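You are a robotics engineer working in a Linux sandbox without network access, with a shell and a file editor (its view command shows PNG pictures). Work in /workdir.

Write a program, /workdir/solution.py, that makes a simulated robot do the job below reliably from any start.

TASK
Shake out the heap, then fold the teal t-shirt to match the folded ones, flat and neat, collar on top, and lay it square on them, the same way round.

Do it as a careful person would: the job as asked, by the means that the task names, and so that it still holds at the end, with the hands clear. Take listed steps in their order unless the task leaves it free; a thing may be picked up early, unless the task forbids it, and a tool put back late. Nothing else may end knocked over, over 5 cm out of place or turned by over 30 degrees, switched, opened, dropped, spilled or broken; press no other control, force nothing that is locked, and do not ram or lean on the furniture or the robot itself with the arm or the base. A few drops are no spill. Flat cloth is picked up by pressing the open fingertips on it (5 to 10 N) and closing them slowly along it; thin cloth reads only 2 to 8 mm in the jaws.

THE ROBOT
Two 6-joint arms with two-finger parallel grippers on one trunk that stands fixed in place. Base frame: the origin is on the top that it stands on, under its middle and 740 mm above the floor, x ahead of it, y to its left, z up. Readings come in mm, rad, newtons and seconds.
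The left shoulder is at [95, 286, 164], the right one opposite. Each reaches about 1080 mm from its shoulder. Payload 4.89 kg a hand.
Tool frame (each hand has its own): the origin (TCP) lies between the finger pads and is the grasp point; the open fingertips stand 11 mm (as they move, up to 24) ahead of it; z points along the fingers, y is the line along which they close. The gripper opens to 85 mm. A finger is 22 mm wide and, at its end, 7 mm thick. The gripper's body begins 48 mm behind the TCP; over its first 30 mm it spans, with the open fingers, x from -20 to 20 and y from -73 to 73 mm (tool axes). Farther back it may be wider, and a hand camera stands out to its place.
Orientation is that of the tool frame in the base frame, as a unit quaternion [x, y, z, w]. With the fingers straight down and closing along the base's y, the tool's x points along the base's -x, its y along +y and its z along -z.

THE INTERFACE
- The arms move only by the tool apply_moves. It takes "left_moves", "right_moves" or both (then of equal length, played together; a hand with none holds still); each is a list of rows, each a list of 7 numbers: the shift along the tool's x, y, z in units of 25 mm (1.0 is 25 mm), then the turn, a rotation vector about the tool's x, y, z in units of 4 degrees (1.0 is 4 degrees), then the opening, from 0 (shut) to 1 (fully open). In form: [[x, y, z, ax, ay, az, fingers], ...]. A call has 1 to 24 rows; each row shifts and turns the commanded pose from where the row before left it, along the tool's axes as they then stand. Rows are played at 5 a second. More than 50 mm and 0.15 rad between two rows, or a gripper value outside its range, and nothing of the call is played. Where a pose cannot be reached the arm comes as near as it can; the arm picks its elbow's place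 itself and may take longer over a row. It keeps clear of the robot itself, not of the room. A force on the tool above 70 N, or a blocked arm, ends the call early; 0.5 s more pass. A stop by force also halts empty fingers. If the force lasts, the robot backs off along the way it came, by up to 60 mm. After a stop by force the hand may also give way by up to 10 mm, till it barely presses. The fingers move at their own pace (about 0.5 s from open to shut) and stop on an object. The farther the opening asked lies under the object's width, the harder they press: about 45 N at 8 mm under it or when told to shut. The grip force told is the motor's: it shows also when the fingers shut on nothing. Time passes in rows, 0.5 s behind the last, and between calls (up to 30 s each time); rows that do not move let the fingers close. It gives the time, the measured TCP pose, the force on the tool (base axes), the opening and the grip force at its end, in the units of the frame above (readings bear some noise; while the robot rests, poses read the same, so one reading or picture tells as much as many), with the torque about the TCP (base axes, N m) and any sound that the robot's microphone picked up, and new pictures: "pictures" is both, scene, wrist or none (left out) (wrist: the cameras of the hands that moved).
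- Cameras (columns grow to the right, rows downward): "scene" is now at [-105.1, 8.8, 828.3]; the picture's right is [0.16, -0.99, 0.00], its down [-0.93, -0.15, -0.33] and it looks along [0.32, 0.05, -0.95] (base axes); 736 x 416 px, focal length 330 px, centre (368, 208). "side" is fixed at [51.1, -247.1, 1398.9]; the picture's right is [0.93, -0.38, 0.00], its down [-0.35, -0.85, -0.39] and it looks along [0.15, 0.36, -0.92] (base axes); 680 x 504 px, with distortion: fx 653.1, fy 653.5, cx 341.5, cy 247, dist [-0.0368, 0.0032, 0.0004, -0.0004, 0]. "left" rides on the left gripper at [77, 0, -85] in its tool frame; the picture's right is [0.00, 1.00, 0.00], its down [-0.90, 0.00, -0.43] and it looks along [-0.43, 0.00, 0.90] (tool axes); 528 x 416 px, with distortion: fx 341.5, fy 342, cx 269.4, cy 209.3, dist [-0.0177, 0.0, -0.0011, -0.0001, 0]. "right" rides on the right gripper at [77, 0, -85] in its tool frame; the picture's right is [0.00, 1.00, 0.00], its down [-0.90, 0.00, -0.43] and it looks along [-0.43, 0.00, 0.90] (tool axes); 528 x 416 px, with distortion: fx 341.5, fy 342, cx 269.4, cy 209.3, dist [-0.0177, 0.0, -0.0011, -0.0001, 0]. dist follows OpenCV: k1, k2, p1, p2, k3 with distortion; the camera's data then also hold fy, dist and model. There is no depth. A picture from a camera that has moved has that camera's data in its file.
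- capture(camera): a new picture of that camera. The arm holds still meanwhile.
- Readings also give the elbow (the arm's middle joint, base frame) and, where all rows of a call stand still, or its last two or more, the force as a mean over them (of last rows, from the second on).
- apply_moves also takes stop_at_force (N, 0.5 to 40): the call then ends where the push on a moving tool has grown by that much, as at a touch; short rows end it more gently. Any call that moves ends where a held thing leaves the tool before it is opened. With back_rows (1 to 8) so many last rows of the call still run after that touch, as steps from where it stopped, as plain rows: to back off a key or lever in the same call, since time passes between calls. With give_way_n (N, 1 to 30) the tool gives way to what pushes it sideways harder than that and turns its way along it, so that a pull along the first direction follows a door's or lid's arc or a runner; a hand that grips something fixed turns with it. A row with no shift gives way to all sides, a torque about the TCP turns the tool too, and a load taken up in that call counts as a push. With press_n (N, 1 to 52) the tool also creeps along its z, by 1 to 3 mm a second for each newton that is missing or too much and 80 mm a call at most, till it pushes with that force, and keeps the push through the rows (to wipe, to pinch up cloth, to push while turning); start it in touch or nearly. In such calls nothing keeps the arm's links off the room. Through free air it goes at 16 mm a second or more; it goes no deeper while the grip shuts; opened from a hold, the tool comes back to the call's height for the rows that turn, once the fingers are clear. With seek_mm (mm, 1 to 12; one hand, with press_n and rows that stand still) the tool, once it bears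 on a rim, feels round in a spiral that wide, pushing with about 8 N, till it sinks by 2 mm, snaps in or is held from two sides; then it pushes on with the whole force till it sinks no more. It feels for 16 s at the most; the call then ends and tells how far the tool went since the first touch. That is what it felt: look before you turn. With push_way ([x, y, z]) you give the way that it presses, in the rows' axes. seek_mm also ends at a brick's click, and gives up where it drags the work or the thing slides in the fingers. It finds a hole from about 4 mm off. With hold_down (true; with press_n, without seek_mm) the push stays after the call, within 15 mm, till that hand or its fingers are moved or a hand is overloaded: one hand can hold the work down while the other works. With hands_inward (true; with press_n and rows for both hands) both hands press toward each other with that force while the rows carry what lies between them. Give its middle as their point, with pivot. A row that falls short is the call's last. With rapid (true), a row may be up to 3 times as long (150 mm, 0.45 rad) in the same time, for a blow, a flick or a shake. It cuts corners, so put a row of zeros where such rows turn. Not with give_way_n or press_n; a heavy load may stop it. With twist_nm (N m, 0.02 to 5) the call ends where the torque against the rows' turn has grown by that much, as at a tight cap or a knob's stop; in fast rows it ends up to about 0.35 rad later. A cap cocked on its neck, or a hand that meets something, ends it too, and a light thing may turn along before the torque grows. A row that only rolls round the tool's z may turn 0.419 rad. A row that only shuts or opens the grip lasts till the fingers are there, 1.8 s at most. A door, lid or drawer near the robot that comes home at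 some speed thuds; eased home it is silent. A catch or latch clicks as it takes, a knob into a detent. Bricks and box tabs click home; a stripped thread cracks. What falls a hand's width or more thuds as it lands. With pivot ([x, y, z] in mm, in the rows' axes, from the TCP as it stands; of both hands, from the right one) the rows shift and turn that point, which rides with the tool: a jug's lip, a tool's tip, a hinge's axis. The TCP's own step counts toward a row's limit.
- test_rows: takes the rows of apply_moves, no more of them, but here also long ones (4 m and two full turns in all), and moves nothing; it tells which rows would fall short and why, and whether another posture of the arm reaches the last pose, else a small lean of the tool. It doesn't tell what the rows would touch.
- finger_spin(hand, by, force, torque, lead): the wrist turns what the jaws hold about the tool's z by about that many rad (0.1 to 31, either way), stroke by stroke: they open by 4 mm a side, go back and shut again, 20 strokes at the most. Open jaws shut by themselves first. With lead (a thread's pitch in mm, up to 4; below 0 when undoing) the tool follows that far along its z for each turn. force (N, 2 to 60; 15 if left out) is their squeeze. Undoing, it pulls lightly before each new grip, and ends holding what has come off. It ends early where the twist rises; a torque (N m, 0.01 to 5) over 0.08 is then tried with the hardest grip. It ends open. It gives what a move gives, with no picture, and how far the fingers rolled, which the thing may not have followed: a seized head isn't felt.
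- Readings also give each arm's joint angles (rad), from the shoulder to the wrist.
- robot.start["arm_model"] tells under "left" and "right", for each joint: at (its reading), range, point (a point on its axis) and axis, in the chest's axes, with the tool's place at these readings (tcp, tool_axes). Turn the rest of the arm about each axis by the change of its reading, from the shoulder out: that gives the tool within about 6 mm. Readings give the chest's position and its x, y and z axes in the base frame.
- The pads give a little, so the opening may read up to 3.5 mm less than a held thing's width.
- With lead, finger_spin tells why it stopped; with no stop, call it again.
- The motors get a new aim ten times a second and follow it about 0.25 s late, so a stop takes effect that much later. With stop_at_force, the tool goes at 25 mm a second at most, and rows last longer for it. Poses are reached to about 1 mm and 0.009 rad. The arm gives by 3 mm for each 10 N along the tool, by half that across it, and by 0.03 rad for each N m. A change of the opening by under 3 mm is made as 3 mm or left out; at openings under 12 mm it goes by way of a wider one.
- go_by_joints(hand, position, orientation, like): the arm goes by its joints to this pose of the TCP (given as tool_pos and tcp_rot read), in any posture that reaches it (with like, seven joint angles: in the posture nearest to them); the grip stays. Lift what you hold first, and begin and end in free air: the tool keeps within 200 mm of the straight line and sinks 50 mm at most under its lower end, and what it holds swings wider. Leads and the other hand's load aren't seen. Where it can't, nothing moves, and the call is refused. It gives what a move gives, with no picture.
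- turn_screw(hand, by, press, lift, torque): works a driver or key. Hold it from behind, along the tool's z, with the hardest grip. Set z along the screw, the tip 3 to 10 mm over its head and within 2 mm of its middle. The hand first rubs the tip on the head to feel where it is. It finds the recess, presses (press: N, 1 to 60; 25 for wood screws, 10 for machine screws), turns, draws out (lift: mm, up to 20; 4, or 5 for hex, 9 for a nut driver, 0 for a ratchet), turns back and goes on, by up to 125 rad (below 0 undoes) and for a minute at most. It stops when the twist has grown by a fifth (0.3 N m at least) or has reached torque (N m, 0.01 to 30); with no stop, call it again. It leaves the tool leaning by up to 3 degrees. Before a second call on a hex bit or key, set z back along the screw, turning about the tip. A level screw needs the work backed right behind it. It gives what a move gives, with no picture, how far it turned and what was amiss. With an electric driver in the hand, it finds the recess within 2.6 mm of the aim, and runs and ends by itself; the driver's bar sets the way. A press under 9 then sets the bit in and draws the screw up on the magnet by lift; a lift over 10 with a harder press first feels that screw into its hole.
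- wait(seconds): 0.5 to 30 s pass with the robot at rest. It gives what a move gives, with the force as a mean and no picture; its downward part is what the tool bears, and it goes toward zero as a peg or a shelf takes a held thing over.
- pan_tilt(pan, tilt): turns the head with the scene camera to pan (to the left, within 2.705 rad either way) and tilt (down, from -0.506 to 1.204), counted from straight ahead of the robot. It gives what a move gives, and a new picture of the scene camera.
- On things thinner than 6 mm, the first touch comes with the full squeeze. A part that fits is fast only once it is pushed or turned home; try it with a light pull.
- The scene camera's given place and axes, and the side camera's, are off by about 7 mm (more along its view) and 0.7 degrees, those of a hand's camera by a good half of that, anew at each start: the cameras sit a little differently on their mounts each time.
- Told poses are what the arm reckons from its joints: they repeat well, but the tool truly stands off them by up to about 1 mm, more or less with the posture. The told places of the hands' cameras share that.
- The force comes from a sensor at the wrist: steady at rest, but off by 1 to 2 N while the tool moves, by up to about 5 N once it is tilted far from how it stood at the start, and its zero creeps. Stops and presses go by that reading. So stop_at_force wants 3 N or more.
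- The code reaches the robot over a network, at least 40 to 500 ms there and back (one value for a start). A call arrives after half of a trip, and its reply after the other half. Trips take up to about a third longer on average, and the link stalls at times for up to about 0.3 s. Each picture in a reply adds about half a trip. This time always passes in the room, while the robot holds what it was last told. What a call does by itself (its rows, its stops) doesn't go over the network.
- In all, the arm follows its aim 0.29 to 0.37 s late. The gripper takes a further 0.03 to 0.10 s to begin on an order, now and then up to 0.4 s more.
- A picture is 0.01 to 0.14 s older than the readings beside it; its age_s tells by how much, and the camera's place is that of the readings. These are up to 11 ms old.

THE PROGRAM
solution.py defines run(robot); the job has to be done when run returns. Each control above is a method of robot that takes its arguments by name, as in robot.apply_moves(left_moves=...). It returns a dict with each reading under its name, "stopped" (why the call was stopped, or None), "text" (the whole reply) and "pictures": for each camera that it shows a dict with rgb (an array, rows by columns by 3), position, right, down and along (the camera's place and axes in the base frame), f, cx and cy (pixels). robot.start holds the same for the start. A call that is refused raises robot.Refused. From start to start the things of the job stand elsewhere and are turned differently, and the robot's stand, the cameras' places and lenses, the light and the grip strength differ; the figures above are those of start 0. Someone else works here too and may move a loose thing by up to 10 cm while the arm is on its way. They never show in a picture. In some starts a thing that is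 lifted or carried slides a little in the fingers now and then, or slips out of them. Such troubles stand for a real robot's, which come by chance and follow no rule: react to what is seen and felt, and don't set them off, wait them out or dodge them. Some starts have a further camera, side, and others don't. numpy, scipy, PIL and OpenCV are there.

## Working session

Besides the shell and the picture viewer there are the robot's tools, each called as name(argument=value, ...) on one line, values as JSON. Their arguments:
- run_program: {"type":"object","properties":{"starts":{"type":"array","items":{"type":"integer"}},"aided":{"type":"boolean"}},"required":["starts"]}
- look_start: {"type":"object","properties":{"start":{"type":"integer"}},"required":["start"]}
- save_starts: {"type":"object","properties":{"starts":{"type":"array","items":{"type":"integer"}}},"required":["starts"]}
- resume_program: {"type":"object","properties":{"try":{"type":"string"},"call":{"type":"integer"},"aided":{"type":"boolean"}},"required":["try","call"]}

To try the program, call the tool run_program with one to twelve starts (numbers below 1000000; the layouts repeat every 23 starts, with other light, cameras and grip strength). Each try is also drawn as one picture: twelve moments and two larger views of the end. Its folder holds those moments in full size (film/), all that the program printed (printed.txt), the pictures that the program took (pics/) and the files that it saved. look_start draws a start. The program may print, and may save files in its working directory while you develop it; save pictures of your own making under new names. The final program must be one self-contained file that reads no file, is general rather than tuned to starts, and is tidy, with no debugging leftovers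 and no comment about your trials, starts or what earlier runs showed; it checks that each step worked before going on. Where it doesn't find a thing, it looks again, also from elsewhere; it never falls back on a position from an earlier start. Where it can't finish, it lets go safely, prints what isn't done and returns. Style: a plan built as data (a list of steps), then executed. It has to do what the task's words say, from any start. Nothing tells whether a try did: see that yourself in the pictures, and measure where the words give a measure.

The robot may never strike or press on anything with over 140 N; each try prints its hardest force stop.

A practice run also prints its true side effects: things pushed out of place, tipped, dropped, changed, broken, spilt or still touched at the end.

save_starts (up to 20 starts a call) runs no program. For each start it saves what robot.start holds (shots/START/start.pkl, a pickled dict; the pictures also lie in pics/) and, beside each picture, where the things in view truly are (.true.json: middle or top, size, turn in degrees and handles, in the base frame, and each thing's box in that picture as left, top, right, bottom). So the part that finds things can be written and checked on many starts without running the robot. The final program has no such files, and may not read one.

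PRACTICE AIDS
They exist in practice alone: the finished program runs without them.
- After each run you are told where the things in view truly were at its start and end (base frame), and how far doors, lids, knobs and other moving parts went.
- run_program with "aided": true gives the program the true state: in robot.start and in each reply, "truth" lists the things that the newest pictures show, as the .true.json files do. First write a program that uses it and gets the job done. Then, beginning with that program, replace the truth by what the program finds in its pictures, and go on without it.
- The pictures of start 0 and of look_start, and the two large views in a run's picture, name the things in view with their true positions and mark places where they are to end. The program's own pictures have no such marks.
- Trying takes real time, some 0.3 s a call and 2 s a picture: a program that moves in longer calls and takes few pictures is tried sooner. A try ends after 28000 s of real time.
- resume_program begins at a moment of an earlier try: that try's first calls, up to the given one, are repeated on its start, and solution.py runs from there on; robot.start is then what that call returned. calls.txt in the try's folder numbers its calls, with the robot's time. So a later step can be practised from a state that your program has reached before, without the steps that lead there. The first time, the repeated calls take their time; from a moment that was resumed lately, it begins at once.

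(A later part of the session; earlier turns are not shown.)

```bash
cd /workdir; cat src/a_kin.py src/b_move.py src/c_hold.py
```

```text
import collections
import contextlib
import itertools

import cv2
import numpy as np
from scipy import ndimage, optimize
from scipy.spatial.transform import Rotation

# ---------------------------------------------------------------- geometry

HANDS = ("left", "right")
OTHER = {"left": "right", "right": "left"}
SIDE = {"left": 1.0, "right": -1.0}
UP = np.array([0.0, 0.0, 1.0])


def unit(v):
    v = np.asarray(v, float)
    return v / np.maximum(np.linalg.norm(v, axis=-1, keepdims=True), 1e-9)


def norm(v):
    return np.linalg.norm(v, axis=-1)


def heading(angle):
    return np.array([np.cos(angle), np.sin(angle)])


def bearing(v):
    return float(np.arctan2(v[1], v[0]))


def perp(v):
    return np.array([-v[1], v[0]])


def wrap(angle):
    return (angle + np.pi) % (2 * np.pi) - np.pi


def at(xy, z):
    return np.array([xy[0], xy[1], z], float)


def spin(vector):
    return Rotation.from_rotvec(vector).as_matrix()


def fingers_down(yaw, lean=0.0, toward=0.0):
    """Tool axes with the camera on the side opposite to yaw, the fingers leaning toward a bearing."""
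    upright = spin(UP * yaw) @ np.diag([-1.0, 1.0, -1.0])
    return spin(lean * np.array([np.sin(toward), -np.cos(toward), 0.0])) @ upright


# ---------------------------------------------------------------- the arms' model

UPPER_ARM, FOREARM, WRIST_OFFSET, WRIST_LINK, TOOL_LENGTH = 425.0, 392.0, 134.0, 100.0, 242.0
SHOULDER = {hand: np.array([60.0, 420.0 * SIDE[hand], 164.0]) for hand in HANDS}
JOINT_LOW = np.array([-2.82, -1.52, 0.035, -1.01, -2.82, -2.91])
JOINT_HIGH = np.array([2.82, 1.81, 2.83, 4.62, 2.82, 2.91])
LINK_RADII = np.array([68, 62, 52, 62, 45, 46, 46, 46, 36, 24, 33], float)
ARMS_APART = 16.0
MAST = (np.array([[0, 0, 0], [40, 0, 165], [0, 0, 170], [-130, -30, 830]], float),
        np.array([[0, 0, 160], [-70, 0, 165], [-120, 0, 780], [-130, 30, 830]], float),
        np.array([42, 36, 24, 65], float))


def arm_plane(hand, yaw):
    zero = np.zeros_like(yaw)
    ahead = np.stack([np.cos(yaw), np.sin(yaw), zero], -1)
    return ahead, SIDE[hand] * np.stack([np.sin(yaw), -np.cos(yaw), zero], -1)


def forward(hand, q):
    """Tool places, tool axes and link capsules for rows of six joint angles."""
    q = np.atleast_2d(q)
    ahead, inward = arm_plane(hand, -SIDE[hand] * q[:, 0])

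    def tilted(angle):
        return np.sin(angle)[:, None] * ahead + np.cos(angle)[:, None] * UP

    base = SHOULDER[hand] + 0 * ahead
    elbow = base + UPPER_ARM * tilted(q[:, 1])
    wrist1 = elbow + FOREARM * tilted(q[:, 1] + q[:, 2])
    pitch = q[:, 1] + q[:, 2] - q[:, 3]
    link = tilted(pitch + np.pi / 2)
    wrist2 = wrist1 + WRIST_OFFSET * inward
    wrist3 = wrist2 + WRIST_LINK * link
    z = -np.sin(q[:, 4:5]) * tilted(pitch) + np.cos(q[:, 4:5]) * inward
    roll = -SIDE[hand] * q[:, 5:6]
    x = -np.cos(roll) * link - np.sin(roll) * np.cross(z, link)
    y = np.cross(z, x)
    tcp = wrist3 + TOOL_LENGTH * z
    ends = [(base * [1, 1, 0], base + 30 * UP), (base, base + 150 * inward),
            (base + 138 * inward, elbow + 138 * inward), (elbow + 153 * inward, elbow + 7 * inward),
            (elbow + 7 * inward, wrist1 + 7 * inward), (wrist1 - 10 * inward, wrist2),
            (wrist2 - 15 * link, wrist3), (wrist3 - 15 * z, tcp - 115 * z),
            (tcp - 45 * y - 58 * z, tcp + 45 * y - 58 * z), (tcp + 30 * x - 120 * z, tcp + 78 * x - 90 * z),
            (tcp - 50 * z, tcp + 8 * z)]
    links = (np.stack([a for a, _ in ends], 1), np.stack([b for _, b in ends], 1), LINK_RADII)
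    return tcp, np.stack([x, y, z], -1), links


def inverse(hand, places, axes):
    """Joint angles (elbow up, wrist unflipped) for tool poses; NaN where out of reach."""
    places, axes = np.reshape(places, (-1, 3)), np.reshape(axes, (-1, 3, 3))
    side, z = SIDE[hand], axes[:, :, 2]
    w = places - TOOL_LENGTH * z - SHOULDER[hand]
    with np.errstate(invalid="ignore"):
        yaw = np.arctan2(w[:, 1], w[:, 0]) + side * np.arcsin(WRIST_OFFSET / norm(w[:, :2]))
        ahead, inward = arm_plane(hand, yaw)
        swing = np.arccos(np.clip((z * inward).sum(1), -1, 1))
        pitch = np.arctan2(-(z * ahead).sum(1), -z[:, 2])
        link = np.cos(pitch)[:, None] * ahead - np.sin(pitch)[:, None] * UP
        out = (w * ahead).sum(1) - WRIST_LINK * np.cos(pitch)
        high = w[:, 2] + WRIST_LINK * np.sin(pitch)
        elbow = np.arccos((out ** 2 + high ** 2 - UPPER_ARM ** 2 - FOREARM ** 2) / (2 * UPPER_ARM * FOREARM))
        lift = np.arctan2(out, high) - np.arctan2(FOREARM * np.sin(elbow), UPPER_ARM + FOREARM * np.cos(elbow))
        x = axes[:, :, 0]
        roll = np.arctan2(-(x * np.cross(z, link)).sum(1), -(x * link).sum(1))
    return np.stack([-side * yaw, lift, elbow, lift + elbow - pitch, swing, -side * roll], 1)


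def part(links, index):
    return links[0][..., index, :], links[1][..., index, :], links[2][index]


def joined(*sets):
    return tuple(np.concatenate(parts) for parts in zip(*(capsules for capsules in sets if capsules is not None)))


def gap(first, second):
    """Least distance between two sets of capsules, for each row of poses."""
    p, d1 = first[0][..., :, None, :], (first[1] - first[0])[..., :, None, :]
    q, d2 = second[0][..., None, :, :], (second[1] - second[0])[..., None, :, :]
    r = p - q

    def dot(u, v):
        return np.einsum("...i,...i->...", u, v)

    a, e, b, c, f = dot(d1, d1) + 1e-6, dot(d2, d2) + 1e-6, dot(d1, d2), dot(d1, r), dot(d2, r)
    s = np.clip((b * f - c * e) / np.maximum(a * e - b * b, 1e-6), 0, 1)
    t = np.clip((b * s + f) / e, 0, 1)
    s = np.clip((b * t - c) / a, 0, 1)
    apart = norm(r + s[..., None] * d1 - t[..., None] * d2) - first[2][:, None] - second[2][None, :]
    return apart.min((-1, -2))


def own_room(hand, q):
    """Room (mm) that an arm has to the mast, itself, the table and its joints' ends; below 0 it has none."""
    q = np.atleast_2d(q)
    valid = np.isfinite(q).all(1)
    q = np.where(valid[:, None], q, 0.0)
    links = forward(hand, q)[2]
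    lowest = np.minimum(links[0][:, 3:10, 2], links[1][:, 3:10, 2]) - LINK_RADII[3:10]
    joints = np.minimum(q - JOINT_LOW, JOINT_HIGH - q).min(1)
    room = np.min([gap(part(links, slice(2, 11)), MAST) - 6,
                   gap(part(links, slice(5, 11)), part(links, slice(0, 3))) - 14,
                   gap(part(links, slice(8, 11)), part(links, slice(4, 5))),
                   lowest[:, :4].min(1) - 50, lowest[:, 4:].min(1) + 30,
                   400 * (joints - 0.04), 300 * (q[:, 2] - 0.25), 200 * (np.sin(q[:, 4]) - 0.25)], 0)
    return np.where(valid, room, -1e3)


def room_between(left_q, right_q):
    left, right = (forward(hand, np.nan_to_num(q))[2] for hand, q in zip(HANDS, (left_q, right_q)))
    return gap(left, right) - ARMS_APART


# ---------------------------------------------------------------- moving

ROW_MM, ROW_RAD, ROWS_A_CALL = 48.0, 0.145, 24
LEAST_ROOM = 8.0


class Trouble(Exception):
    """A step did not work out; the plan goes on from what is seen then."""


def blend(start, end, shares):
    """Poses on the straight way between two poses."""
    turn = Rotation.from_matrix(start[1].T @ end[1]).as_rotvec()
    shares = np.asarray(shares, float)[:, None]
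    return start[0] + shares * (end[0] - start[0]), start[1] @ spin(shares * turn)


def steps_of(track):
    places, axes = track
    turns = Rotation.from_matrix(np.swapaxes(axes[:-1], 1, 2) @ axes[1:]).as_rotvec()
    return np.einsum("nji,nj->ni", axes[:-1], np.diff(places, axis=0)), turns


def through(poses, samples=12):
    """A finely sampled track through poses, straight from each to the next."""
    shares = np.arange(1, samples + 1) / samples
    legs = [blend(a, b, shares) for a, b in zip(poses, poses[1:])]
    return (np.concatenate([[poses[0][0]]] + [leg[0] for leg in legs]),
            np.concatenate([[poses[0][1]]] + [leg[1] for leg in legs]))


def paced(tracks, row_mm, row_rad):
    """The tracks cut into rows that take each hand no faster than asked."""
    effort = 1e-6
    for track in tracks.values():
        shifts, turns = steps_of(track)
        effort = np.maximum(effort, np.maximum(norm(shifts) / row_mm, norm(turns) / row_rad))
    time = np.concatenate([[0], np.cumsum(effort)])
    marks = np.interp(np.linspace(0, time[-1], int(np.ceil(time[-1])) + 1), time, np.arange(len(time)))
    index = np.minimum(marks.astype(int), len(time) - 2)
    share = (marks - index)[:, None]
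    result = {}
    for hand, (places, axes) in tracks.items():
        turns = steps_of((places, axes))[1][index]
        result[hand] = (places[index] + share * (places[index + 1] - places[index]), axes[index] @ spin(share * turns))
    return result


class Arms:
    """Both arms: readings, checked moves and pictures."""

    def __init__(self, robot):
        self.robot, self.now = robot, robot.start
        self.opening = {hand: 0.0 if self.width(hand) < 20 else min(1.0, self.width(hand) / 85) for hand in HANDS}
        self.dice = np.random.default_rng(0)
        self.keep_off = None

    def place(self, hand):
        return np.array(self.now[hand + "_tool_pos"], float)

    def axes(self, hand):
        return Rotation.from_quat(self.now[hand + "_tcp_rot"]).as_matrix()

    def pose(self, hand):
        return self.place(hand), self.axes(hand)

    def joints(self, hand):
        return np.delete(np.array(self.now[hand + "_joint angles"], float), 2)

    def width(self, hand):
        return self.now[hand + "_width"]

    def force(self, hand):
        return np.array(self.now[hand + "_ft_force"], float)

    def call(self, control, **arguments):
        try:
            self.now = {**self.now, **getattr(self.robot, control)(**arguments)}
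        except self.robot.Refused as refusal:
            raise Trouble(f"{control} was refused: {refusal}")
        return self.now

    def picture(self, camera):
        return self.call("capture", camera=camera)["pictures"][camera]

    def room(self, joint_tracks):
        """Least room along joint tracks; an arm without one stands still."""
        q = {hand: np.atleast_2d(joint_tracks.get(hand, self.joints(hand))) for hand in HANDS}
        room = room_between(q["left"], q["right"])
        for hand, track in joint_tracks.items():
            room = np.minimum(room, own_room(hand, track))
            if len(q[hand]) > 1 and not np.abs(np.diff(q[hand], axis=0)).max() < 2.0:
                return -1e3
        if len(room) > 2 and room[0] > -100:
            room = room + max(0.0, 2 * LEAST_ROOM - room[0]) * np.linspace(1, 0, len(room))
        return float(room.min())

    def track_room(self, tracks):
        return self.room({hand: inverse(hand, *track) for hand, track in tracks.items()})

    def play(self, tracks, opening=None, speed=240.0, rest=0, **options):
        """Plays tracks that begin at the hands' present poses, at a speed in mm a second."""
        pace = speed / 5
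        rows = {}
        for hand, track in paced(tracks, pace, ROW_RAD * max(1.0, pace / ROW_MM)).items():
            shifts, turns = steps_of(track)
            self.opening[hand] = (opening or {}).get(hand, self.opening[hand])
            steps = np.vstack([np.hstack([shifts / 25, np.degrees(turns) / 4]), np.zeros((rest, 6))])
            rows[hand] = np.hstack([steps, np.full((len(steps), 1), self.opening[hand])])
        if pace > ROW_MM:
            options["rapid"] = True
        stopped = self.send(rows, **options)
        if "stop_at_force" not in options:
            if stopped or max(norm(self.place(hand) - places[-1]) for hand, (places, _) in tracks.items()) > 15:
                raise Trouble(stopped or "an arm fell short")

    def send(self, rows, **options):
        count = len(next(iter(rows.values())))
        for chunk in np.array_split(np.arange(count), -(-count // ROWS_A_CALL)):
            self.call("apply_moves", **{hand + "_moves": np.asarray(rows[hand], float)[chunk].tolist() for hand in rows},
                      **options)
            if self.now["stopped"]:
                break
        for hand in rows:
            self.opening[hand] = float(rows[hand][-1][6])
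        return self.now["stopped"]

    def lines(self, ways):
        return {hand: through([self.pose(hand)] + list(poses)) for hand, poses in ways.items()}

    def go(self, ways, **options):
        """Takes each hand straight through its list of poses."""
        tracks = self.lines(ways)
        if self.track_room(tracks) < 0:
            raise Trouble("no room for the arms on this way")
        self.play(tracks, **options)

    def shift(self, offsets, **options):
        self.go({hand: [(self.place(hand) + offset, self.axes(hand))] for hand, offset in offsets.items()}, **options)

    def grip(self, openings, rows=1, **options):
        return self.send({hand: [[0] * 6 + [opening]] * rows for hand, opening in openings.items()}, **options)

    def free_way(self, goals, floor, keep_off=None):
        """Joint tracks to the goal poses, with the tools above a floor and clear of the capsules keep_off."""
        ends = {hand: (self.joints(hand), inverse(hand, *goal)[0]) for hand, goal in goals.items()}
        if not all(np.isfinite(end).all() for _, end in ends.values()):
            raise Trouble("a pose is out of reach")
        share = np.linspace(0, 1, 25)[:, None]
        best = (-1e9, None)
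        for attempt in range(160):
            tracks, room = {}, 1e3
            for hand, (start, end) in ends.items():
                reach = min(attempt, 60) / 60 * np.array([0.7, 0.5, 0.6, 0.6, 0.5, 0.0])
                timing = share ** np.exp(self.dice.normal() * min(attempt, 20) / 40)
                tracks[hand] = start + timing * (end - start) + np.sin(np.pi * share) * self.dice.normal(size=6) * reach
                places, _, links = forward(hand, tracks[hand])
                limit = np.minimum(floor, np.minimum(places[0, 2] + norm(places[:, :2] - places[0, :2]),
                                                     places[-1, 2] + norm(places[:, :2] - places[-1, :2])))
                room = min(room, (places[:, 2] - limit).min() + 32)
                if keep_off is not None:
                    off = gap(part(links, slice(3, 11)), keep_off)
                    room = min(room, off.min() + max(0.0, 25 - min(off[0], off[-1])))
            if room > best[0]:
                room = min(room, self.room(tracks))
            if room > best[0]:
                best = (room, tracks)
            if best[0] > 20 - attempt / 5 and best[0] > 0:
                return best[1]
        raise Trouble("no free way for the arms")

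    def travel(self, goals, floor=120.0, keep_off=None, speed=500.0, **options):
        """Takes the hands to poses by a free way in joint space."""
        tracks = {}
        for hand, q in self.free_way(goals, floor, keep_off or self.keep_off).items():
            places, axes, _ = forward(hand, q)
            places[0], axes[0] = self.pose(hand)
            tracks[hand] = (places, axes)
        self.play(tracks, speed=speed, **options)


# ---------------------------------------------------------------- ways of the fingertips
# A way is a list of stations (fingertips' place, yaw, lean). A lean is a level vector that points
# where the fingers point; its length is their angle from the plumb line.

TIP_AHEAD = 22.0
ASIDE = {hand: (at((230, 770 * SIDE[hand]), 330), fingers_down(0.9 * SIDE[hand])) for hand in HANDS}
LEANS = [[0.0, 0.0]] + [size * heading(k * np.pi / 4) for size in (0.18, 0.36, 0.58, 0.8) for k in range(8)]
FREEDOM = np.array([[*lean, twist] for twist in (0.0, 0.55, -0.55) for lean in LEANS])
PINCH_LEANS = np.array([0.0, 0.15, -0.15, 0.3, -0.3, 0.45, -0.45, 0.6, -0.6, 0.72, -0.72])
HOVER = 40.0


def leaning(yaws, leans):
    """Tool axes for yaws and leans."""
    return spin(np.c_[leans[:, 1], -leans[:, 0], 0 * yaws]) @ spin(np.outer(yaws, UP)) @ fingers_down(0.0)


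def shortfall(room):
    return np.maximum(0, 28 - room) / 25 + 100 * (room < LEAST_ROOM)


Choices = collections.namedtuple("Choices", "places axes starts ends offsets costs joints")


def choices(hand, station, pinch, keep_off, rival):
    """The poses near a station, best first.

    A pinch may lean only along the fingers' width, so that both touch. rival is the other hand's place."""
    tip, yaw, lean = station
    offsets = np.outer(PINCH_LEANS, [*heading(yaw), 0]) if pinch else FREEDOM
    axes = leaning(yaw + offsets[:, 2], lean + offsets[:, :2])
    places = tip - TIP_AHEAD * axes[:, :, 2]
    q = inverse(hand, places, axes)
    links, room = forward(hand, np.nan_to_num(q))[2], own_room(hand, q)
    if pinch:
        room = np.minimum(room, own_room(hand, inverse(hand, places + HOVER * UP, axes)))
    if keep_off is not None:
        room = np.minimum(room, gap(part(links, slice(3, 10)), keep_off) + 15)
    costs = (1.0 if tip[2] < 90 else 0.4) * norm(offsets) + shortfall(room) + 100 * (norm(lean + offsets[:, :2]) > 1.02)
    crowding = np.maximum(0, 260 - norm(links[1][:, 5:8, :2] - rival[:2]).min(1)) / 120
    order = np.argsort(costs + crowding)
    order = order[costs[order] < 100]
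    return Choices(*(field[order] for field in (places, axes, links[0], links[1], offsets, costs, np.nan_to_num(q))))


def way_choices(hand, way, pinch, keep_off, rivals):
    """The choices at each station of a way, or None where one has none."""
    found = []
    for station, rival in zip(way, rivals):
        found.append(choices(hand, station, pinch and not found, keep_off, rival))
        if not len(found[-1].costs):
            return None
    return found


def best_poses(found, idle, kept):
    """The cheapest run through the first choices of one or both hands, as its cost and each hand's poses."""
    count, runs = len(next(iter(found.values()))), []
    for hand in HANDS:
        places, axes, links = forward(hand, idle[hand])
        still = Choices(places, axes, links[0], links[1], np.zeros((1, 3)), np.zeros(1), np.zeros((1, 6)))
        runs.append([Choices(*(field[:kept] for field in options)) for options in found.get(hand, [still] * count)])
    total, sources = 0.0, []
    for k, (left, right) in enumerate(zip(*runs)):
        if k:
            left_step, right_step = (0.5 * norm(run[k].offsets[:, None] - run[k - 1].offsets)
                                     + 100 * (norm(run[k].joints[:, None] - run[k - 1].joints) > 3) for run in runs)
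            left_sums = left_step[:, :, None] + total
            right_sums = left_sums.min(1)[:, None] + right_step
            sources.append((left_sums.argmin(1), right_sums.argmin(2)))
            total = right_sums.min(2)
        apart = gap(part((left.starts[:, None], left.ends[:, None], LINK_RADII), slice(2, 11)),
                    part((right.starts, right.ends, LINK_RADII), slice(2, 11)))
        total = total + left.costs[:, None] + right.costs + shortfall(apart - ARMS_APART)
        if total.min() >= 100:
            return 100.0, None
    picks = [np.unravel_index(np.argmin(total), total.shape)]
    for left_source, right_source in reversed(sources):
        picks.insert(0, (left_source[picks[0][0], right_source[picks[0]]], right_source[picks[0]]))
    return float(total.min()), {hand: [(options.places[pick[k]], options.axes[pick[k]]) for options, pick in zip(runs[k], picks)]
                                for k, hand in enumerate(HANDS) if hand in found}


def passable(poses, pinch, idle):
    """Whether the arms have room all along the straight legs between their poses."""
    q = {hand: inverse(hand, *through([(stops[0][0] + pinch * HOVER * UP, stops[0][1])] + stops, 5)) for hand, stops in poses.items()}
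    return (all(own_room(hand, track).min() > 2 and np.abs(np.diff(track, axis=0)).max() < 2 for hand, track in q.items())
            and room_between(*(q.get(hand, idle[hand]) for hand in HANDS)).min() > 2)


def plan_ways(ways, turns=None, hands=None, keep_off=None, pinch=True, idle=None):
    """Shares out one or two ways among the hands; returns the cost and each hand's poses (None where nothing fits).

    turns lists for each way the changes of its yaw that would do as well."""
    idle = idle or {hand: inverse(hand, *ASIDE[hand])[0] for hand in HANDS}
    trials = []
    for order in [hands] if hands else itertools.permutations(HANDS, len(ways)):
        options = []
        for k, (hand, way) in enumerate(zip(order, ways)):
            rivals = [station[0] for station in ways[1 - k]] if len(ways) == 2 else [forward(OTHER[hand], idle[OTHER[hand]])[0][0]] * len(way)
            options.append([])
            for turn, flip in itertools.product(turns[k] if turns else (0.0,), (0.0, np.pi) if pinch else (0.0,)):
                found = way_choices(hand, [(tip, yaw + turn + flip, lean) for tip, yaw, lean in way], pinch, keep_off, rivals)
                if found:
                    options[-1].append((0.8 * abs(turn), sum(station.costs.min() for station in found), found))
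            if not options[-1]:
                break
        for pair in itertools.product(*options):
            trials.append((sum(extra + least for extra, least, _ in pair), sum(extra for extra, _, _ in pair),
                           {hand: found for hand, (_, _, found) in zip(order, pair)}))
    trials.sort(key=lambda trial: trial[0])
    best = (100.0, None)
    for kept, count in ((16, 20), (44, 6)):
        for least, extra, found in trials[:count]:
            if least < best[0] - 0.2:
                cost, poses = best_poses(found, idle, kept)
                if cost + extra < best[0] and passable(poses, pinch, idle):
                    best = (cost + extra, poses)
        if best[1]:
            break
    return best


class Hands(Arms):
    """Moves told by where the fingertips go."""

    def tip(self, hand):
        return self.place(hand) + TIP_AHEAD * self.axes(hand)[:, 2]

    def yaw(self, hand):
        axes = self.axes(hand)
        swing = np.cross(axes[:, 2], -UP)
        upright = spin(unit(swing) * np.arctan2(norm(swing), -axes[2, 2])) @ axes
        return bearing(-upright[:, 0])

    def postures(self):
        return {hand: self.joints(hand) for hand in HANDS}

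    def carry(self, ways, turns=(0.0,), **options):
        """Takes the fingertips of the hands from where they are along their ways."""
        _, poses = plan_ways(list(ways.values()), [turns] * len(ways), tuple(ways), self.keep_off,
                             pinch=False, idle=self.postures())
        if poses is None:
            raise Trouble("no room for the arms there")
        self.go(poses, **options)
```

```bash
cd /workdir; cat src/d_see.py src/e_shape.py src/g_site.py src/h_cloth.py
```

```text
# ---------------------------------------------------------------- seeing

CELL = 2.0
GRID_X, GRID_Y = np.arange(-300.0, 1000.0, CELL), np.arange(-800.0, 800.0, CELL)
GRID = np.stack(np.meshgrid(GRID_X, GRID_Y, indexing="ij"), -1)
CORNER = GRID[0, 0]


def project(camera, points):
    """Pixels of points in the base frame; far outside the picture for what the camera cannot see."""
    offset = np.asarray(points, float) - camera["position"]
    depth = offset @ np.asarray(camera["along"])
    x, y = (offset @ np.asarray(camera[axis]) / np.maximum(depth, 1.0) for axis in ("right", "down"))
    k1, k2, p1, p2, k3 = camera.get("dist", [0.0] * 5)
    r2 = x * x + y * y
    radial = 1 + r2 * (k1 + r2 * (k2 + r2 * k3))
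    pixels = np.stack([camera["f"] * (x * radial + 2 * p1 * x * y + p2 * (r2 + 2 * x * x)) + camera["cx"],
                       camera.get("fy", camera["f"]) * (y * radial + p1 * (r2 + 2 * y * y) + 2 * p2 * x * y)
                       + camera["cy"]], -1)
    return np.where(((depth < 1) | (r2 > 4))[..., None], -1e4, pixels)


def colours(rgb):
    """Masks of teal cloth, purple print and wood, by ratios that brightness does not change."""
    smooth = cv2.GaussianBlur(rgb.astype(np.float32), (0, 0), 0.8) + 6
    green, blue = np.log(smooth[..., 1] / smooth[..., 0]), np.log(smooth[..., 2] / smooth[..., 1])
    return ((green > 0.14) & (green - 1.3 * blue > 0.27), (blue > 0.28) & (green < -0.05),
            (green < -0.1) & (blue < -0.2) & (blue < green + 0.12))


def disc(radius):
    return cv2.getStructuringElement(cv2.MORPH_ELLIPSE, (2 * int(round(radius / CELL)) + 1,) * 2)


def grown(mask, radius):
    change = cv2.dilate if radius > 0 else cv2.erode
    return change(mask.astype(np.uint8), disc(abs(radius))) > 0


def area(mask):
    return float(mask.sum()) * CELL ** 2


def blobs(mask):
    """The connected parts of a mask, largest first."""
    count, labels, stats, _ = cv2.connectedComponentsWithStats(mask.astype(np.uint8), connectivity=4)
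    return [labels == 1 + k for k in np.argsort(-stats[1:, cv2.CC_STAT_AREA])[:6]]


def sample(grid, points):
    cells = (np.asarray(points, float)[..., :2] - CORNER) / CELL
    return ndimage.map_coordinates(np.asarray(grid, np.float32), np.moveaxis(np.atleast_2d(cells), -1, 0), order=1,
                                   mode="nearest").reshape(cells.shape[:-1])


def filled(polygon):
    cells = np.round((np.asarray(polygon) - CORNER)[:, ::-1] / CELL * 8).astype(np.int32)
    return cv2.fillPoly(np.zeros(GRID.shape[:2], np.uint8), [cells], 1, shift=3) > 0


def depth_in(mask):
    """Signed distance to a mask's edge, positive inside."""
    inside, outside = (cv2.distanceTransform(m.astype(np.uint8), cv2.DIST_L2, 5) for m in (mask, ~mask))
    return CELL * np.where(mask, inside - 0.5, 0.5 - outside)


def resampled(line, step):
    run = np.concatenate([[0], np.cumsum(norm(np.diff(line, axis=0)))])
    marks = np.linspace(0, run[-1], max(2, int(round(run[-1] / step)) + 1))
    return np.stack([np.interp(marks, run, line[:, k]) for k in range(2)], 1)


def outline(mask, step=CELL):
    """The outer edge of a mask, counter-clockwise seen from above, in even steps."""
    found = max(cv2.findContours(mask.astype(np.uint8), cv2.RETR_EXTERNAL, cv2.CHAIN_APPROX_NONE)[0], key=len)
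    line = ndimage.gaussian_filter1d(found[:, 0, ::-1] * CELL + CORNER, 1.2, axis=0, mode="wrap")
    if (line[:, 0] * np.roll(line[:, 1], -1) - line[:, 1] * np.roll(line[:, 0], -1)).sum() < 0:
        line = line[::-1]
    return resampled(np.vstack([line, line[:1]]), step)[:-1]


def robot_cover(arms, name, camera):
    """The pixels of a picture that the robot itself may hide."""
    cover = np.zeros(camera["rgb"].shape[:2], np.uint8)
    bodies = [part(MAST, slice(0, 3))]
    for hand in HANDS:
        links = part(forward(hand, arms.joints(hand))[2], slice(0, 7 if hand == name else 10))
        bodies.append((links[0][0], links[1][0], links[2]))
        for side in (-1, 1):
            inner = arms.width(hand) / 2 - 1
            finger = [(x * half, side * y, z) for x in (-1, 1) for half, z, reach in ((12, 25 - inner / 3.2, 12), (16, -55, 34))
                      for y in (inner, inner + reach)]
            pixels = project(camera, arms.place(hand) + np.array(finger) @ arms.axes(hand).T)
            if (pixels > -1e4).all():
                cv2.fillConvexPoly(cover, cv2.convexHull(pixels.astype(np.int32)), 1)
    for starts, ends, radii in bodies:
        for start, end, radius in zip(starts, ends, radii):
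            balls = np.linspace(start, end, int(norm(end - start) / 12) + 2)
            depths = (balls - camera["position"]) @ np.asarray(camera["along"])
            for pixel, depth, far in zip(project(camera, balls), depths, norm(balls - camera["position"])):
                if pixel[0] > -1e4 and far > 2.2 * radius + 60:
                    cv2.circle(cover, tuple(int(v) for v in pixel), int(camera["f"] * (radius + 2) * far / depth ** 2), 1, -1)
    return cover


class View:
    """A picture laid onto a level plane."""

    def __init__(self, camera, cover, height):
        self.camera, self.cover, self.height = camera, cover, height
        self.eye = np.asarray(camera["position"], float)
        pixels = project(camera, np.dstack([GRID, np.full(GRID.shape[:2], height)])).astype(np.float32)
        self.rgb = cv2.remap(camera["rgb"], pixels, None, cv2.INTER_LINEAR)
        self.seen = cv2.remap(1 - cover, pixels, None, cv2.INTER_NEAREST) > 0
        self.teal, self.purple, self.wood = (mask & self.seen for mask in colours(self.rgb))

    def level(self, height):
        return View(self.camera, self.cover, height)

    def hide(self, points):
        """Takes what lies behind the body with these corner points as not seen."""
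        cast = self.eye + (points - self.eye) * ((self.eye[2] - self.height) / (self.eye[2] - points[:, 2]))[:, None]
        self.seen = self.seen & ~filled(cv2.convexHull(cast[:, :2].astype(np.float32))[:, 0])
        self.teal, self.purple, self.wood = (mask & self.seen for mask in (self.teal, self.purple, self.wood))
        return self

    def add(self, other):
        """Fills in from another view what this one does not show."""
        for name in ("teal", "purple", "wood", "seen"):
            setattr(self, name, np.where(self.seen, getattr(self, name), getattr(other, name)))


REST = {hand: (at((500, 470 * SIDE[hand]), 300), fingers_down(0.0)) for hand in HANDS}


class Eyes(Hands):
    """Looks at places on the table with the cameras."""

    def __init__(self, robot):
        super().__init__(robot)
        self.mounts = {}
        for hand in HANDS:
            camera, (place, axes) = robot.start["pictures"][hand], self.pose(hand)
            self.mounts[hand] = {**camera, "position": axes.T @ (camera["position"] - place),
                                 **{axis: axes.T @ camera[axis] for axis in ("right", "down", "along")}}

    def view(self, name, height=4.0):
        camera = self.picture(name)
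        return View(camera, robot_cover(self, name, camera), height)

    def head_view(self, target, height=4.0):
        toward = np.asarray(target, float) - self.robot.start["pictures"]["scene"]["position"]
        tilt = min(1.2, np.arctan2(-toward[2], norm(toward[:2])))
        camera = self.call("pan_tilt", pan=0.5 * bearing(toward), tilt=float(tilt))["pictures"]["scene"]
        return View(camera, robot_cover(self, "scene", camera), height)

    def lookouts(self, hand, points, other_q, keep_off):
        """Poses from which a hand's camera sees the points past the arms, and their costs."""
        mount, count = self.mounts[hand], 2500
        middle = (points.min(0) + points.max(0)) / 2
        eyes = middle + self.dice.uniform([-130, -130, 300], [130, 130, 680], (count, 3))
        along = unit(middle + self.dice.uniform(-150, 150, (count, 3)) * [1, 1, 0] - eyes)
        right = unit(np.cross(along, np.c_[heading(self.dice.uniform(-np.pi, np.pi, count)).T, np.zeros(count)]))
        axes = np.stack([right, np.cross(along, right), along], -1) @ np.array([mount[k] for k in ("right", "down", "along")])
        axes = Rotation.from_matrix(axes).as_matrix()
        places = eyes - axes @ mount["position"]
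        u, v = np.moveaxis(project(mount, (points - places[:, None]) @ axes), -1, 0)
        rows, columns = mount["rgb"].shape[:2]
        tip_u, tip_v = project(mount, [13, 38, 14])
        hidden = (v > tip_v - 6) & (abs(u - mount["cx"]) > tip_u - mount["cx"] - 6)
        cost = 20 * (hidden | (u < 6) | (v < 6) | (u > columns - 6) | (v > rows - 6)).mean(1)
        cost += (eyes[:, 2] - middle[2]) / 500 + 3 * norm((eyes - middle)[:, :2]) / (eyes[:, 2] - middle[2])
        best = np.argsort(cost)[:400]
        places, axes, eyes, cost = places[best], axes[best], eyes[best], cost[best]
        q = inverse(hand, places, axes)
        links, others = forward(hand, np.nan_to_num(q))[2], forward(OTHER[hand], other_q)[2]
        room = np.minimum(own_room(hand, q), gap(links, others) - ARMS_APART)
        if keep_off is not None:
            room = np.minimum(room, gap(part(links, slice(3, 11)), keep_off))
        cost += shortfall(room) + 0.08 * np.nan_to_num(norm(q - self.joints(hand)))
        for point in points:
            ray = (eyes[:, None], point[None, None], np.zeros(1))
            cost += 20 / len(points) * (np.min([gap(ray, part(links, slice(0, 7))), gap(ray, others), gap(ray, MAST)], 0) < 0)
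        return places, axes, cost

    def look(self, points, height=4.0, hands=HANDS, keep_off=None):
        """A view of points on the table from above, by one of the given hands; these end open."""
        points, options = np.c_[points, np.full(len(points), height)], []
        for hand in hands:
            resting = {OTHER[hand]: REST[OTHER[hand]]} if OTHER[hand] in hands else {}
            other_q = inverse(OTHER[hand], *REST[OTHER[hand]]) if resting else self.joints(OTHER[hand])
            places, axes, cost = self.lookouts(hand, points, other_q, keep_off or self.keep_off)
            options += [(cost[k], hand, {hand: (places[k], axes[k]), **resting}) for k in np.argsort(cost)[:4]]
        for _, hand, goals in sorted(options, key=lambda option: option[0]):
            try:
                self.travel(goals, keep_off=keep_off, opening=dict.fromkeys(hands, 1.0), rest=1)
                return self.view(hand, height)
            except Trouble:
                continue
        raise Trouble("no place to look from")


# ---------------------------------------------------------------- the shirt's shape

# Half of the flat shirt's edge as (along, across) in mm, from the back of the neck to the hem.
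HALF_EDGE = np.array([[218, 0], [222, 30], [234, 52], [214, 100], [194, 147], [174, 190], [122, 262],
                      [42, 213], [48, 173], [-100, 166], [-234, 164], [-234, 0]], float)
EDGE = np.vstack([HALF_EDGE, HALF_EDGE[-2:0:-1] * [1, -1]])


class Frame:
    """A place and a direction on the table; its points are (along, across)."""

    def __init__(self, origin, angle):
        self.origin, self.angle = np.asarray(origin, float)[:2], float(angle)
        self.axes = np.array([heading(angle), perp(heading(angle))])

    def __call__(self, points):
        return self.origin + np.asarray(points, float) @ self.axes

    def local(self, points):
        return (np.asarray(points, float)[..., :2] - self.origin) @ self.axes.T


def fit_edge(depth, model, frame, scale=8.0):
    """The frame near the given one that puts the model's points on a mask's edge, and their misses."""
    def misses(guess):
        return sample(depth, Frame(guess[:2], guess[2] / 200)(model))

    best = optimize.least_squares(misses, [*frame.origin, 200 * frame.angle], loss="cauchy", f_scale=scale,
                                  diff_step=None, x_scale=10.0, max_nfev=40)
    return Frame(best.x[:2], best.x[2] / 200), best.fun


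# ---------------------------------------------------------------- the table and the pile

PILE_HALF, PILE_TOP = np.array([122.0, 107.0]), 50.0
BOARD_HALF = np.array([150.0, 128.0])
PRINT_AT = 35.0
CORNERS = np.array([[1, 1], [-1, 1], [-1, -1], [1, -1]], float)


def rim(half, step=40.0):
    return resampled(CORNERS[[0, 1, 2, 3, 0]] * half, step)[:-1]


def solid(view):
    """Cloth with its print, without specks."""
    return grown(grown(ndimage.binary_fill_holes(grown(view.teal | view.purple, 4)), -8), 4)


def find_table(view):
    """Signed distance to the edge of the wooden top that the robot stands on."""
    near = view.wood & (norm(GRID) < 330)
    if area(near) < 2e4:
        raise Trouble("the table is not seen")
    ratios = np.diff(np.log(cv2.GaussianBlur(view.rgb.astype(np.float32), (0, 0), 1.5) + 6), axis=-1)
    like = view.seen & (norm(ratios - np.median(ratios[near], axis=0)) < 0.13)
    top = max(blobs(grown(grown(like, -5), 5)), key=lambda blob: area(blob & near))
    return depth_in(hull(top))


def find_pile(view):
    """The frame of the pile, its first axis from the collar to the fold, or None."""
    cloth, best = solid(view), (0.7, None)
    inside = np.vstack([rim(PILE_HALF - 18), rim(PILE_HALF / 2)])
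    inner, outer = cloth + 0.6 * ~view.seen, (view.seen & ~cloth) + 0.6 * ~view.seen
    for mark in blobs(grown(grown(view.purple, 5), -5)):
        for angle in np.radians(np.arange(0, 360, 4)) if area(mark) > 1500 else ():
            frame = Frame(GRID[mark].mean(0) - PRINT_AT * heading(angle), angle)
            score = sample(inner, frame(inside)).mean() * sample(outer, frame(rim(PILE_HALF + 24))).mean()
            if score > best[0]:
                best = (score, frame)
    return best[1]


def hull(mask):
    return filled(cv2.convexHull(GRID[mask].astype(np.float32))[:, 0])


def measure_pile(view):
    """The pile's frame from a close view, or None."""
    rough = find_pile(view)
    if rough is None:
        return None
    cloth = blobs(solid(view) & filled(rough(CORNERS * (PILE_HALF + 20))))[0]
    frame, misses = fit_edge(depth_in(hull(cloth)), rim(PILE_HALF - 3, 8.0), rough)
    return frame if np.median(np.abs(misses)) < 8 else None


POSTS = np.array([[0, 0], [40, 0], SHOULDER["left"][:2], SHOULDER["right"][:2]])
POST_RADII = np.array([42.0, 30.0, 70.0, 70.0])


class Site:
    """The table with what stands on it, as distances from each of its points."""

    def __init__(self, table, pile):
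        self.table, self.pile = table, pile
        self.posts = (norm(GRID[:, :, None] - POSTS) - POST_RADII).min(-1)
        self.board = -depth_in(filled(pile(CORNERS * BOARD_HALF)))
        self.free = np.min([table, self.posts, self.board], 0)
        self.pile_box = np.array([at(corner, z) for corner in pile(CORNERS * (PILE_HALF + 9)) for z in (8, PILE_TOP)])
        rods = [[at(pile([end, across]), 15) for across in (-70, 0, 70)] for end in (-85, 85)]
        self.pile_rods = (np.array(rods[0]), np.array(rods[1]), np.full(3, 42.0))

    def takes_pinch(self, point, way, opening):
        """Whether both fingers, closing along a way, come down on the free table."""
        return sample(self.free, point + np.outer([-1, 1], way) * (opening / 2 + 4)).min() > 8

    def plan(self, ways, turns=None, hands=None, idle=None):
        return plan_ways(ways, turns, hands, self.pile_rods, idle=idle)


# ---------------------------------------------------------------- reading the shirt

# The print as (along, across) from the gem's middle, which lies GEM_AT up from the shirt's middle.
GEM = np.array([[37, 33], [6, 52], [-52, 0], [6, -52], [37, -33]], float)
LETTERS = np.stack(np.meshgrid([-72.0, -68.0, -64.0], np.arange(-68.0, 69.0, 4)), -1).reshape(-1, 2)
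GEM_AT = 89.0


def find_print(view, cloth):
    """The shirt's frame as its print tells it, or None where no whole gem shows."""
    ink = grown(cloth, -3) & view.seen & ~view.teal
    gems = [blob for blob in blobs(grown(grown(ink, -8), 8)) if area(blob & view.purple) > 1500]
    if not gems or not 3500 < area(gems[0]) < 9000:
        return None
    middle, depth, letters = GRID[gems[0]].mean(0), depth_in(gems[0]), ink & ~grown(gems[0], 4)
    edge = resampled(np.vstack([GEM, GEM[:1]]), 5)
    frames = [Frame(middle, angle) for angle in np.radians(np.arange(0, 360, 3))]
    best = min(frames, key=lambda frame: np.abs(sample(depth, frame(edge))).mean() - 8 * sample(letters, frame(LETTERS)).mean())
    return Frame(best([-GEM_AT, 0]), best.angle)


def bends(line, reach=14.0):
    """How sharply an outline turns at each of its points; corners that stand out count above 0."""
    step = int(reach / CELL)
    ahead, behind = (np.roll(line, -step, 0) - line) @ [1, 1j], (line - np.roll(line, step, 0)) @ [1, 1j]
    return np.angle(ahead / behind)


def find_neck(line, printed=None):
    """The index of the neck's middle on an outline, and how sure that is (above 0: fairly)."""
    bend, best = bends(line), (-np.inf, 0)
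    wide, index = np.abs(bends(line, 30.0)), np.arange(len(line))
    for half in (np.arange(44, 66, 2) / CELL).astype(int):
        ends = np.minimum([np.roll(bend, half), np.roll(bend, -half)], 1.1)
        first, second = np.roll(line, half, 0), np.roll(line, -half, 0)
        dip = ((line - first) * perp(unit(second - first).T).T).sum(1)
        shoulders = np.mean([np.roll(wide, side * (half + k)) for side in (-1, 1) for k in (20, 30)], 0)
        score = (0.7 * ends.min(0) + 0.3 * ends.mean(0) + np.minimum(dip, 12) / 40 - np.maximum(0, dip - 26) / 20
                 - 0.6 * shoulders - np.abs(norm(second - first) - 106) / 80 - 0.4)
        if printed is not None:
            off = np.maximum(norm(first - printed([234, -52])), norm(second - printed([234, 52])))
            score += 0.5 - np.maximum(0, off - 25) / 50
        best = max(best, (score.max(), int(index[np.argmax(score)])))
    return best[1], best[0]
```

```bash
cd /workdir; cat src/i_ways.py
```

```text
# ---------------------------------------------------------------- the ways that the job needs

PINCH_OPENING, PINCH_FORCE = 42.0, 7.0
HANG_HEIGHT, TRAIL_HEIGHT, CORNER_SPAN = 590.0, 235.0, 430.0
SHAKE_MIDDLE, SHAKE_HEIGHT = np.array([270.0, -30.0]), 510.0
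FOLD_LINE, FOLD_LEAN = 104.0, 0.6
EDGE_TURNS, TURNS_ROUND = (0.0, 0.35, -0.35), (0.0, 0.8, -0.8, 1.57)
BED_STATIONS, STACK_OPENING = 6, 38.0


def corner_turns(sense):
    """A corner may be pinched across either of its edges, or between them."""
    return tuple(sense * np.pi / 4 * np.arange(3))


def inward(frame, side, size):
    """A lean that keeps the wrist of the hand on that side of a frame away from the other hand."""
    return size * np.array([0.3, -side]) @ frame.axes


def trail_way(lane, hand, yaw, length):
    """Hangs the shirt from one hand and lets it down aslant, so that its lowest tip lies out by itself."""
    toward = np.array([0.3, 0.95 * SIDE[hand]]) @ lane.axes
    landing, above = lane([-10, 0]) - 60 * toward, length + 70
    stops = ((0, 400, 0.2), (-70, HANG_HEIGHT, 0.4), (-70, above, 0.35), (length - TRAIL_HEIGHT, TRAIL_HEIGHT, 0.3))
    return [(at(landing + far * toward, z), yaw, inward(lane, SIDE[hand], size)) for far, z, size in stops], landing


def lay_way(frame, side, yaw, first, last, half_span):
    """Lays cloth that hangs from two hands down along a frame, from first to last."""
    drop = last - first + 20
    return [(at(frame([first + share * (last - first), side * half_span]), z), yaw, inward(frame, side, size) - back * frame.axes[0])
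            for share, z, size, back in ((0, drop + 10, 0.2, 0), (0.45, 0.4 * drop, 0.2, 0), (1, 14, 0.05, 0.5))]


def leaving(way, toward):
    """A way with a last station that draws the opened fingers off the cloth."""
    tip, yaw, lean = way[-1]
    return way + [(tip + at(25 * toward, 65), yaw, lean)]


def opening_way(lane, side, yaw):
    """Lays down the shirt that hangs by two opposite corners."""
    return leaving([(at(lane([-40, side * 190]), 390), yaw, inward(lane, side, 0.3)),
                    *lay_way(lane, side, yaw, -150, 150, CORNER_SPAN / 2)], lane.axes[0])


def swung(start, end, half_span, z, side, yaw):
    """Stations that carry a hand from one frame to another, at a fixed span from its fellow."""
    turn = wrap(end.angle - start.angle)
    frames = [(Frame(start.origin + share * (end.origin - start.origin), start.angle + share * turn), share * turn)
              for share in np.linspace(0, 1, 2 + int(abs(turn) / 0.6))]
    return [(at(frame([0, side * half_span]), z), yaw + turned, inward(frame, side, 0.25)) for frame, turned in frames]


def bed_way(site, bed, side, yaw, half_span):
    """Lays the shirt that hangs by its shoulders on its bed; what comes beyond the table's edge is let down."""
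    way = lay_way(bed, side, yaw, -232, 251 - 0.43 * half_span, half_span)
    tip, yaw, lean = way[-1]
    beyond = max(0.0, -sample(site.table, tip) - 45)
    return [(at(bed([-130, side * half_span]), SHAKE_HEIGHT), *way[0][1:]),
            *leaving(way + [(tip - at(0.3 * beyond * bed.axes[0], 0.8 * beyond), yaw, lean)], bed.axes[0])]


def shoulder_ways(site, grips, yaws, bed, half_span):
    """From pinching the shoulders, the left one first, to the place for shaking and on to the bed."""
    start = Frame(np.mean(grips, 0), bearing(grips[0] - grips[1]) - np.pi / 2)
    high, ways = Frame(SHAKE_MIDDLE, start.angle), []
    for side, grip, yaw in zip((1, -1), grips, yaws):
        square = yaw + wrap(2 * (start.angle + np.pi / 2 - yaw)) / 2
        carried = swung(high, Frame(SHAKE_MIDDLE, bed.angle), half_span - 12, SHAKE_HEIGHT, side, square)
        ways.append([(at(grip, 6), yaw, (0, 0)), (at(grip, 130), yaw, inward(start, side, 0.1)),
                     ((at(grip, 130) + carried[0][0]) / 2, square, carried[0][2]), *carried,
                     *bed_way(site, bed, side, carried[-1][1], half_span)])
    return ways, [EDGE_TURNS] * 2, HANDS


def fold_way(start, end, yaw, rest_height):
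    """Carries an edge over in an arc a little flatter than the flap's own."""
    toward, length = unit(end - start), norm(end - start)
    top = 0.36 * length
    arc = ((0.17, 0.7 * top + 6, -0.2), (0.5, top + 6, 0.2), (0.8, 0.6 * top + rest_height, 0.7), (1, rest_height, 1))
    return leaving([(at(start, 6), yaw, (0, 0))] + [(at(start + share * length * toward, z), yaw, -toward * FOLD_LEAN * lean)
                                                    for share, z, lean in arc], toward)


def side_ways(shirt, side, grips, line=FOLD_LINE):
    """Folds the points grips of one side, as (along, out), over the line; with the turns that their pinches allow."""
    return ([fold_way(shirt([along, side * out]), shirt([along, side * (2 * line - out + 8)]), shirt.angle, 16)
             for along, out in grips], [corner_turns(side) if along < -190 else EDGE_TURNS for along, _ in grips])


def overhang(site, shirt, top=234.0):
    """How far the shirt would have to come back for its collar to lie on the table."""
    backs = np.arange(0, 300, 5.0)
    borne = np.min([sample(site.table, shirt(np.c_[top - backs, 0 * backs + across])) for across in (-52, 52)], 0) > -8
    return float(backs[np.argmax(borne)])


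def half_ways(shirt, grips, top, back=0.0):
    """Folds the hem, held at grips, up to the top. To draw the strip back first, the hem is lifted straight up."""
    ways = []
    for grip in grips:
        way = fold_way(shirt(grip - [back, 0]), shirt([top - back - 28, grip[1]]), shirt.angle + np.pi / 2, 26)
        if back:
            way[:2] = [(at(shirt(grip), z), way[0][1], (0, 0)) for z in (6, 21 * back ** 0.5)]
        ways.append(way)
    return ways, [corner_turns(-np.sign(grip[1])) for grip in grips]


def stack_ways(fold, target, length):
    """Turns the packet over like a page, from the frame at the middle of its fold to the one on the pile."""
    ways = []
    for side in (1, -1):
        across, yaw = side * 80, fold.angle + np.pi / 2
        carried = swung(Frame(fold([124, 0]), fold.angle), Frame(target([-length - 15, 0]), target.angle), 80, 335, side, yaw)
        laid = [(at(target([along, across]), PILE_TOP + z), carried[-1][1], -target.axes[0] * FOLD_LEAN * lean)
                for along, z, lean in ((2 - length, length - 10, 0), (-152, 140, 0.3), (-62, 60, 0.7), (-8, 18, 1))]
        ways.append(leaving([(at(fold([10, across]), 22), yaw, (0, 0)), (at(fold([74, across]), 170), yaw, (0, 0)), *carried, *laid],
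                            target.axes[0]))
    return ways, [(0.0, -0.6), (0.0, 0.6)]


# ---------------------------------------------------------------- choosing where to work

WORK_MIDDLE, HEADINGS = np.array([330.0, 0.0]), np.radians(np.arange(-120, 121, 5))
SLEEVE_GRIPS = np.array([[120.0, 251.0], [85.0, 229.0], [50.0, 205.0], [20.0, 163.0], [-20.0, 161.0], [-60.0, 160.0]])
CORNER_GRIP = np.array([-218.0, 155.0])
HEM_GRIPS = np.array([[-222.0, 88.0], [-222.0, -88.0]])
LANE_EDGE = np.array([[160, 215], [160, -215], [-30, -205], [-140, -110], [-140, 150]], float)
LANE_GRIPS = np.array([[-125.0, 90.0], [-45.0, -190.0]])


def looked_up(grid, points):
    cells = np.clip(((points - CORNER) / CELL).astype(int), 0, np.array(grid.shape) - 1)
    return grid[cells[..., 0], cells[..., 1]]


def ranked_frames(site, shape, borne, grips, near, angles):
    """Frames at which a shape has room, best first: the points borne lie on the table and the grips are free."""
    origins = GRID[::4, ::4][site.free[::4, ::4] > 60]
    origins = origins[norm(origins - near) < 380][:, None]
    inside = filled(shape)
    outside, body, board = -depth_in(inside), GRID[::12, ::12][inside[::12, ::12]], site.pile(rim(BOARD_HALF, 20))
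    found = []
    for angle in angles:
        turned = Frame((0, 0), angle)
        lacks = [20 - looked_up(site.table, origins + turned(borne)),
                 (8 - looked_up(outside, turned.local(board - origins))) * 0.8,
                 24 + POST_RADII - looked_up(outside, turned.local(POSTS - origins)),
                 (60 - looked_up(site.posts, origins + turned(grips))) * 0.7,
                 (30 - looked_up(site.board, origins + turned(grips))) * 0.7]
        cost = sum((np.maximum(0, lack.max(1)) / 20) ** 2 for lack in lacks)
        cost += 12 * (looked_up(site.table, origins + turned(body)) < 8).mean(1) ** 0.7
        cost += 0.3 * angle ** 2 + (norm(origins[:, 0] - near) / 250) ** 2
        for _ in range(4):
            best = np.argmin(cost)
            found.append((cost[best], Frame(origins[best, 0], angle)))
            cost = np.where(norm(origins - origins[best])[:, 0] < 25, np.inf, cost)
    return sorted(found, key=lambda entry: entry[0])


def cheapest(frames, efforts, enough=5):
    """The cost and the frame that are least once the arms' efforts there are counted in."""
    found = []
    for cost, frame in frames[:120]:
        if len(found) >= enough or (found and cost > min(found)[0] - 0.5):
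            break
        for effort in efforts(frame):
            cost += 0.25 * effort
            if effort >= 100:
                break
        else:
            found.append((cost, len(found), frame))
    return (min(found)[0], min(found)[2]) if found else (np.inf, None)


def choose_lane(site):
    """Where the shirt is hung up and first laid half open."""
    def efforts(lane):
        yaw = lane.angle + np.pi / 2
        yield site.plan([opening_way(lane, side, yaw) for side in (1, -1)], hands=HANDS)[0]
        yield site.plan([[(at(grip, z), yaw, (0, 0)) for z in (6, 150)] for grip in lane(LANE_GRIPS)], [EDGE_TURNS] * 2, HANDS)[0]

    return cheapest(ranked_frames(site, LANE_EDGE, LANE_EDGE[2:], LANE_GRIPS, WORK_MIDDLE, HEADINGS[abs(HEADINGS) < 0.9]), efforts)[1]


def choose_bed(site):
    """Where the shirt is laid flat and folded."""
    def efforts(bed):
        back = overhang(site, bed)
        yield site.plan(*half_ways(bed, HEM_GRIPS, 234, back))[0]
        yield site.plan([bed_way(site, bed, side, bed.angle + np.pi / 2, 150) for side in (1, -1)], hands=HANDS)[0]
        for side in (1, -1):
            borne = np.argmax(sample(site.table, bed(SLEEVE_GRIPS * [1, side])) > 25)
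            yield site.plan(*side_ways(bed, side, [SLEEVE_GRIPS[borne], CORNER_GRIP]))[0] + 2 * borne
        yield site.plan(*stack_ways(Frame(bed([-back, 0]), bed.angle), Frame(site.pile([119, 0]), site.pile.angle), 238))[0]

    borne = np.array([[-234, 164], [-234, -164], [0, 172], [0, -172]], float)
    grips = np.array([*SLEEVE_GRIPS[:3], CORNER_GRIP, HEM_GRIPS[0]])
    angles = HEADINGS[abs(wrap(HEADINGS - site.pile.angle)) < 2.45]
    return cheapest(ranked_frames(site, EDGE, borne, np.vstack([grips, grips * [1, -1]]), WORK_MIDDLE, angles), efforts)[1]
```

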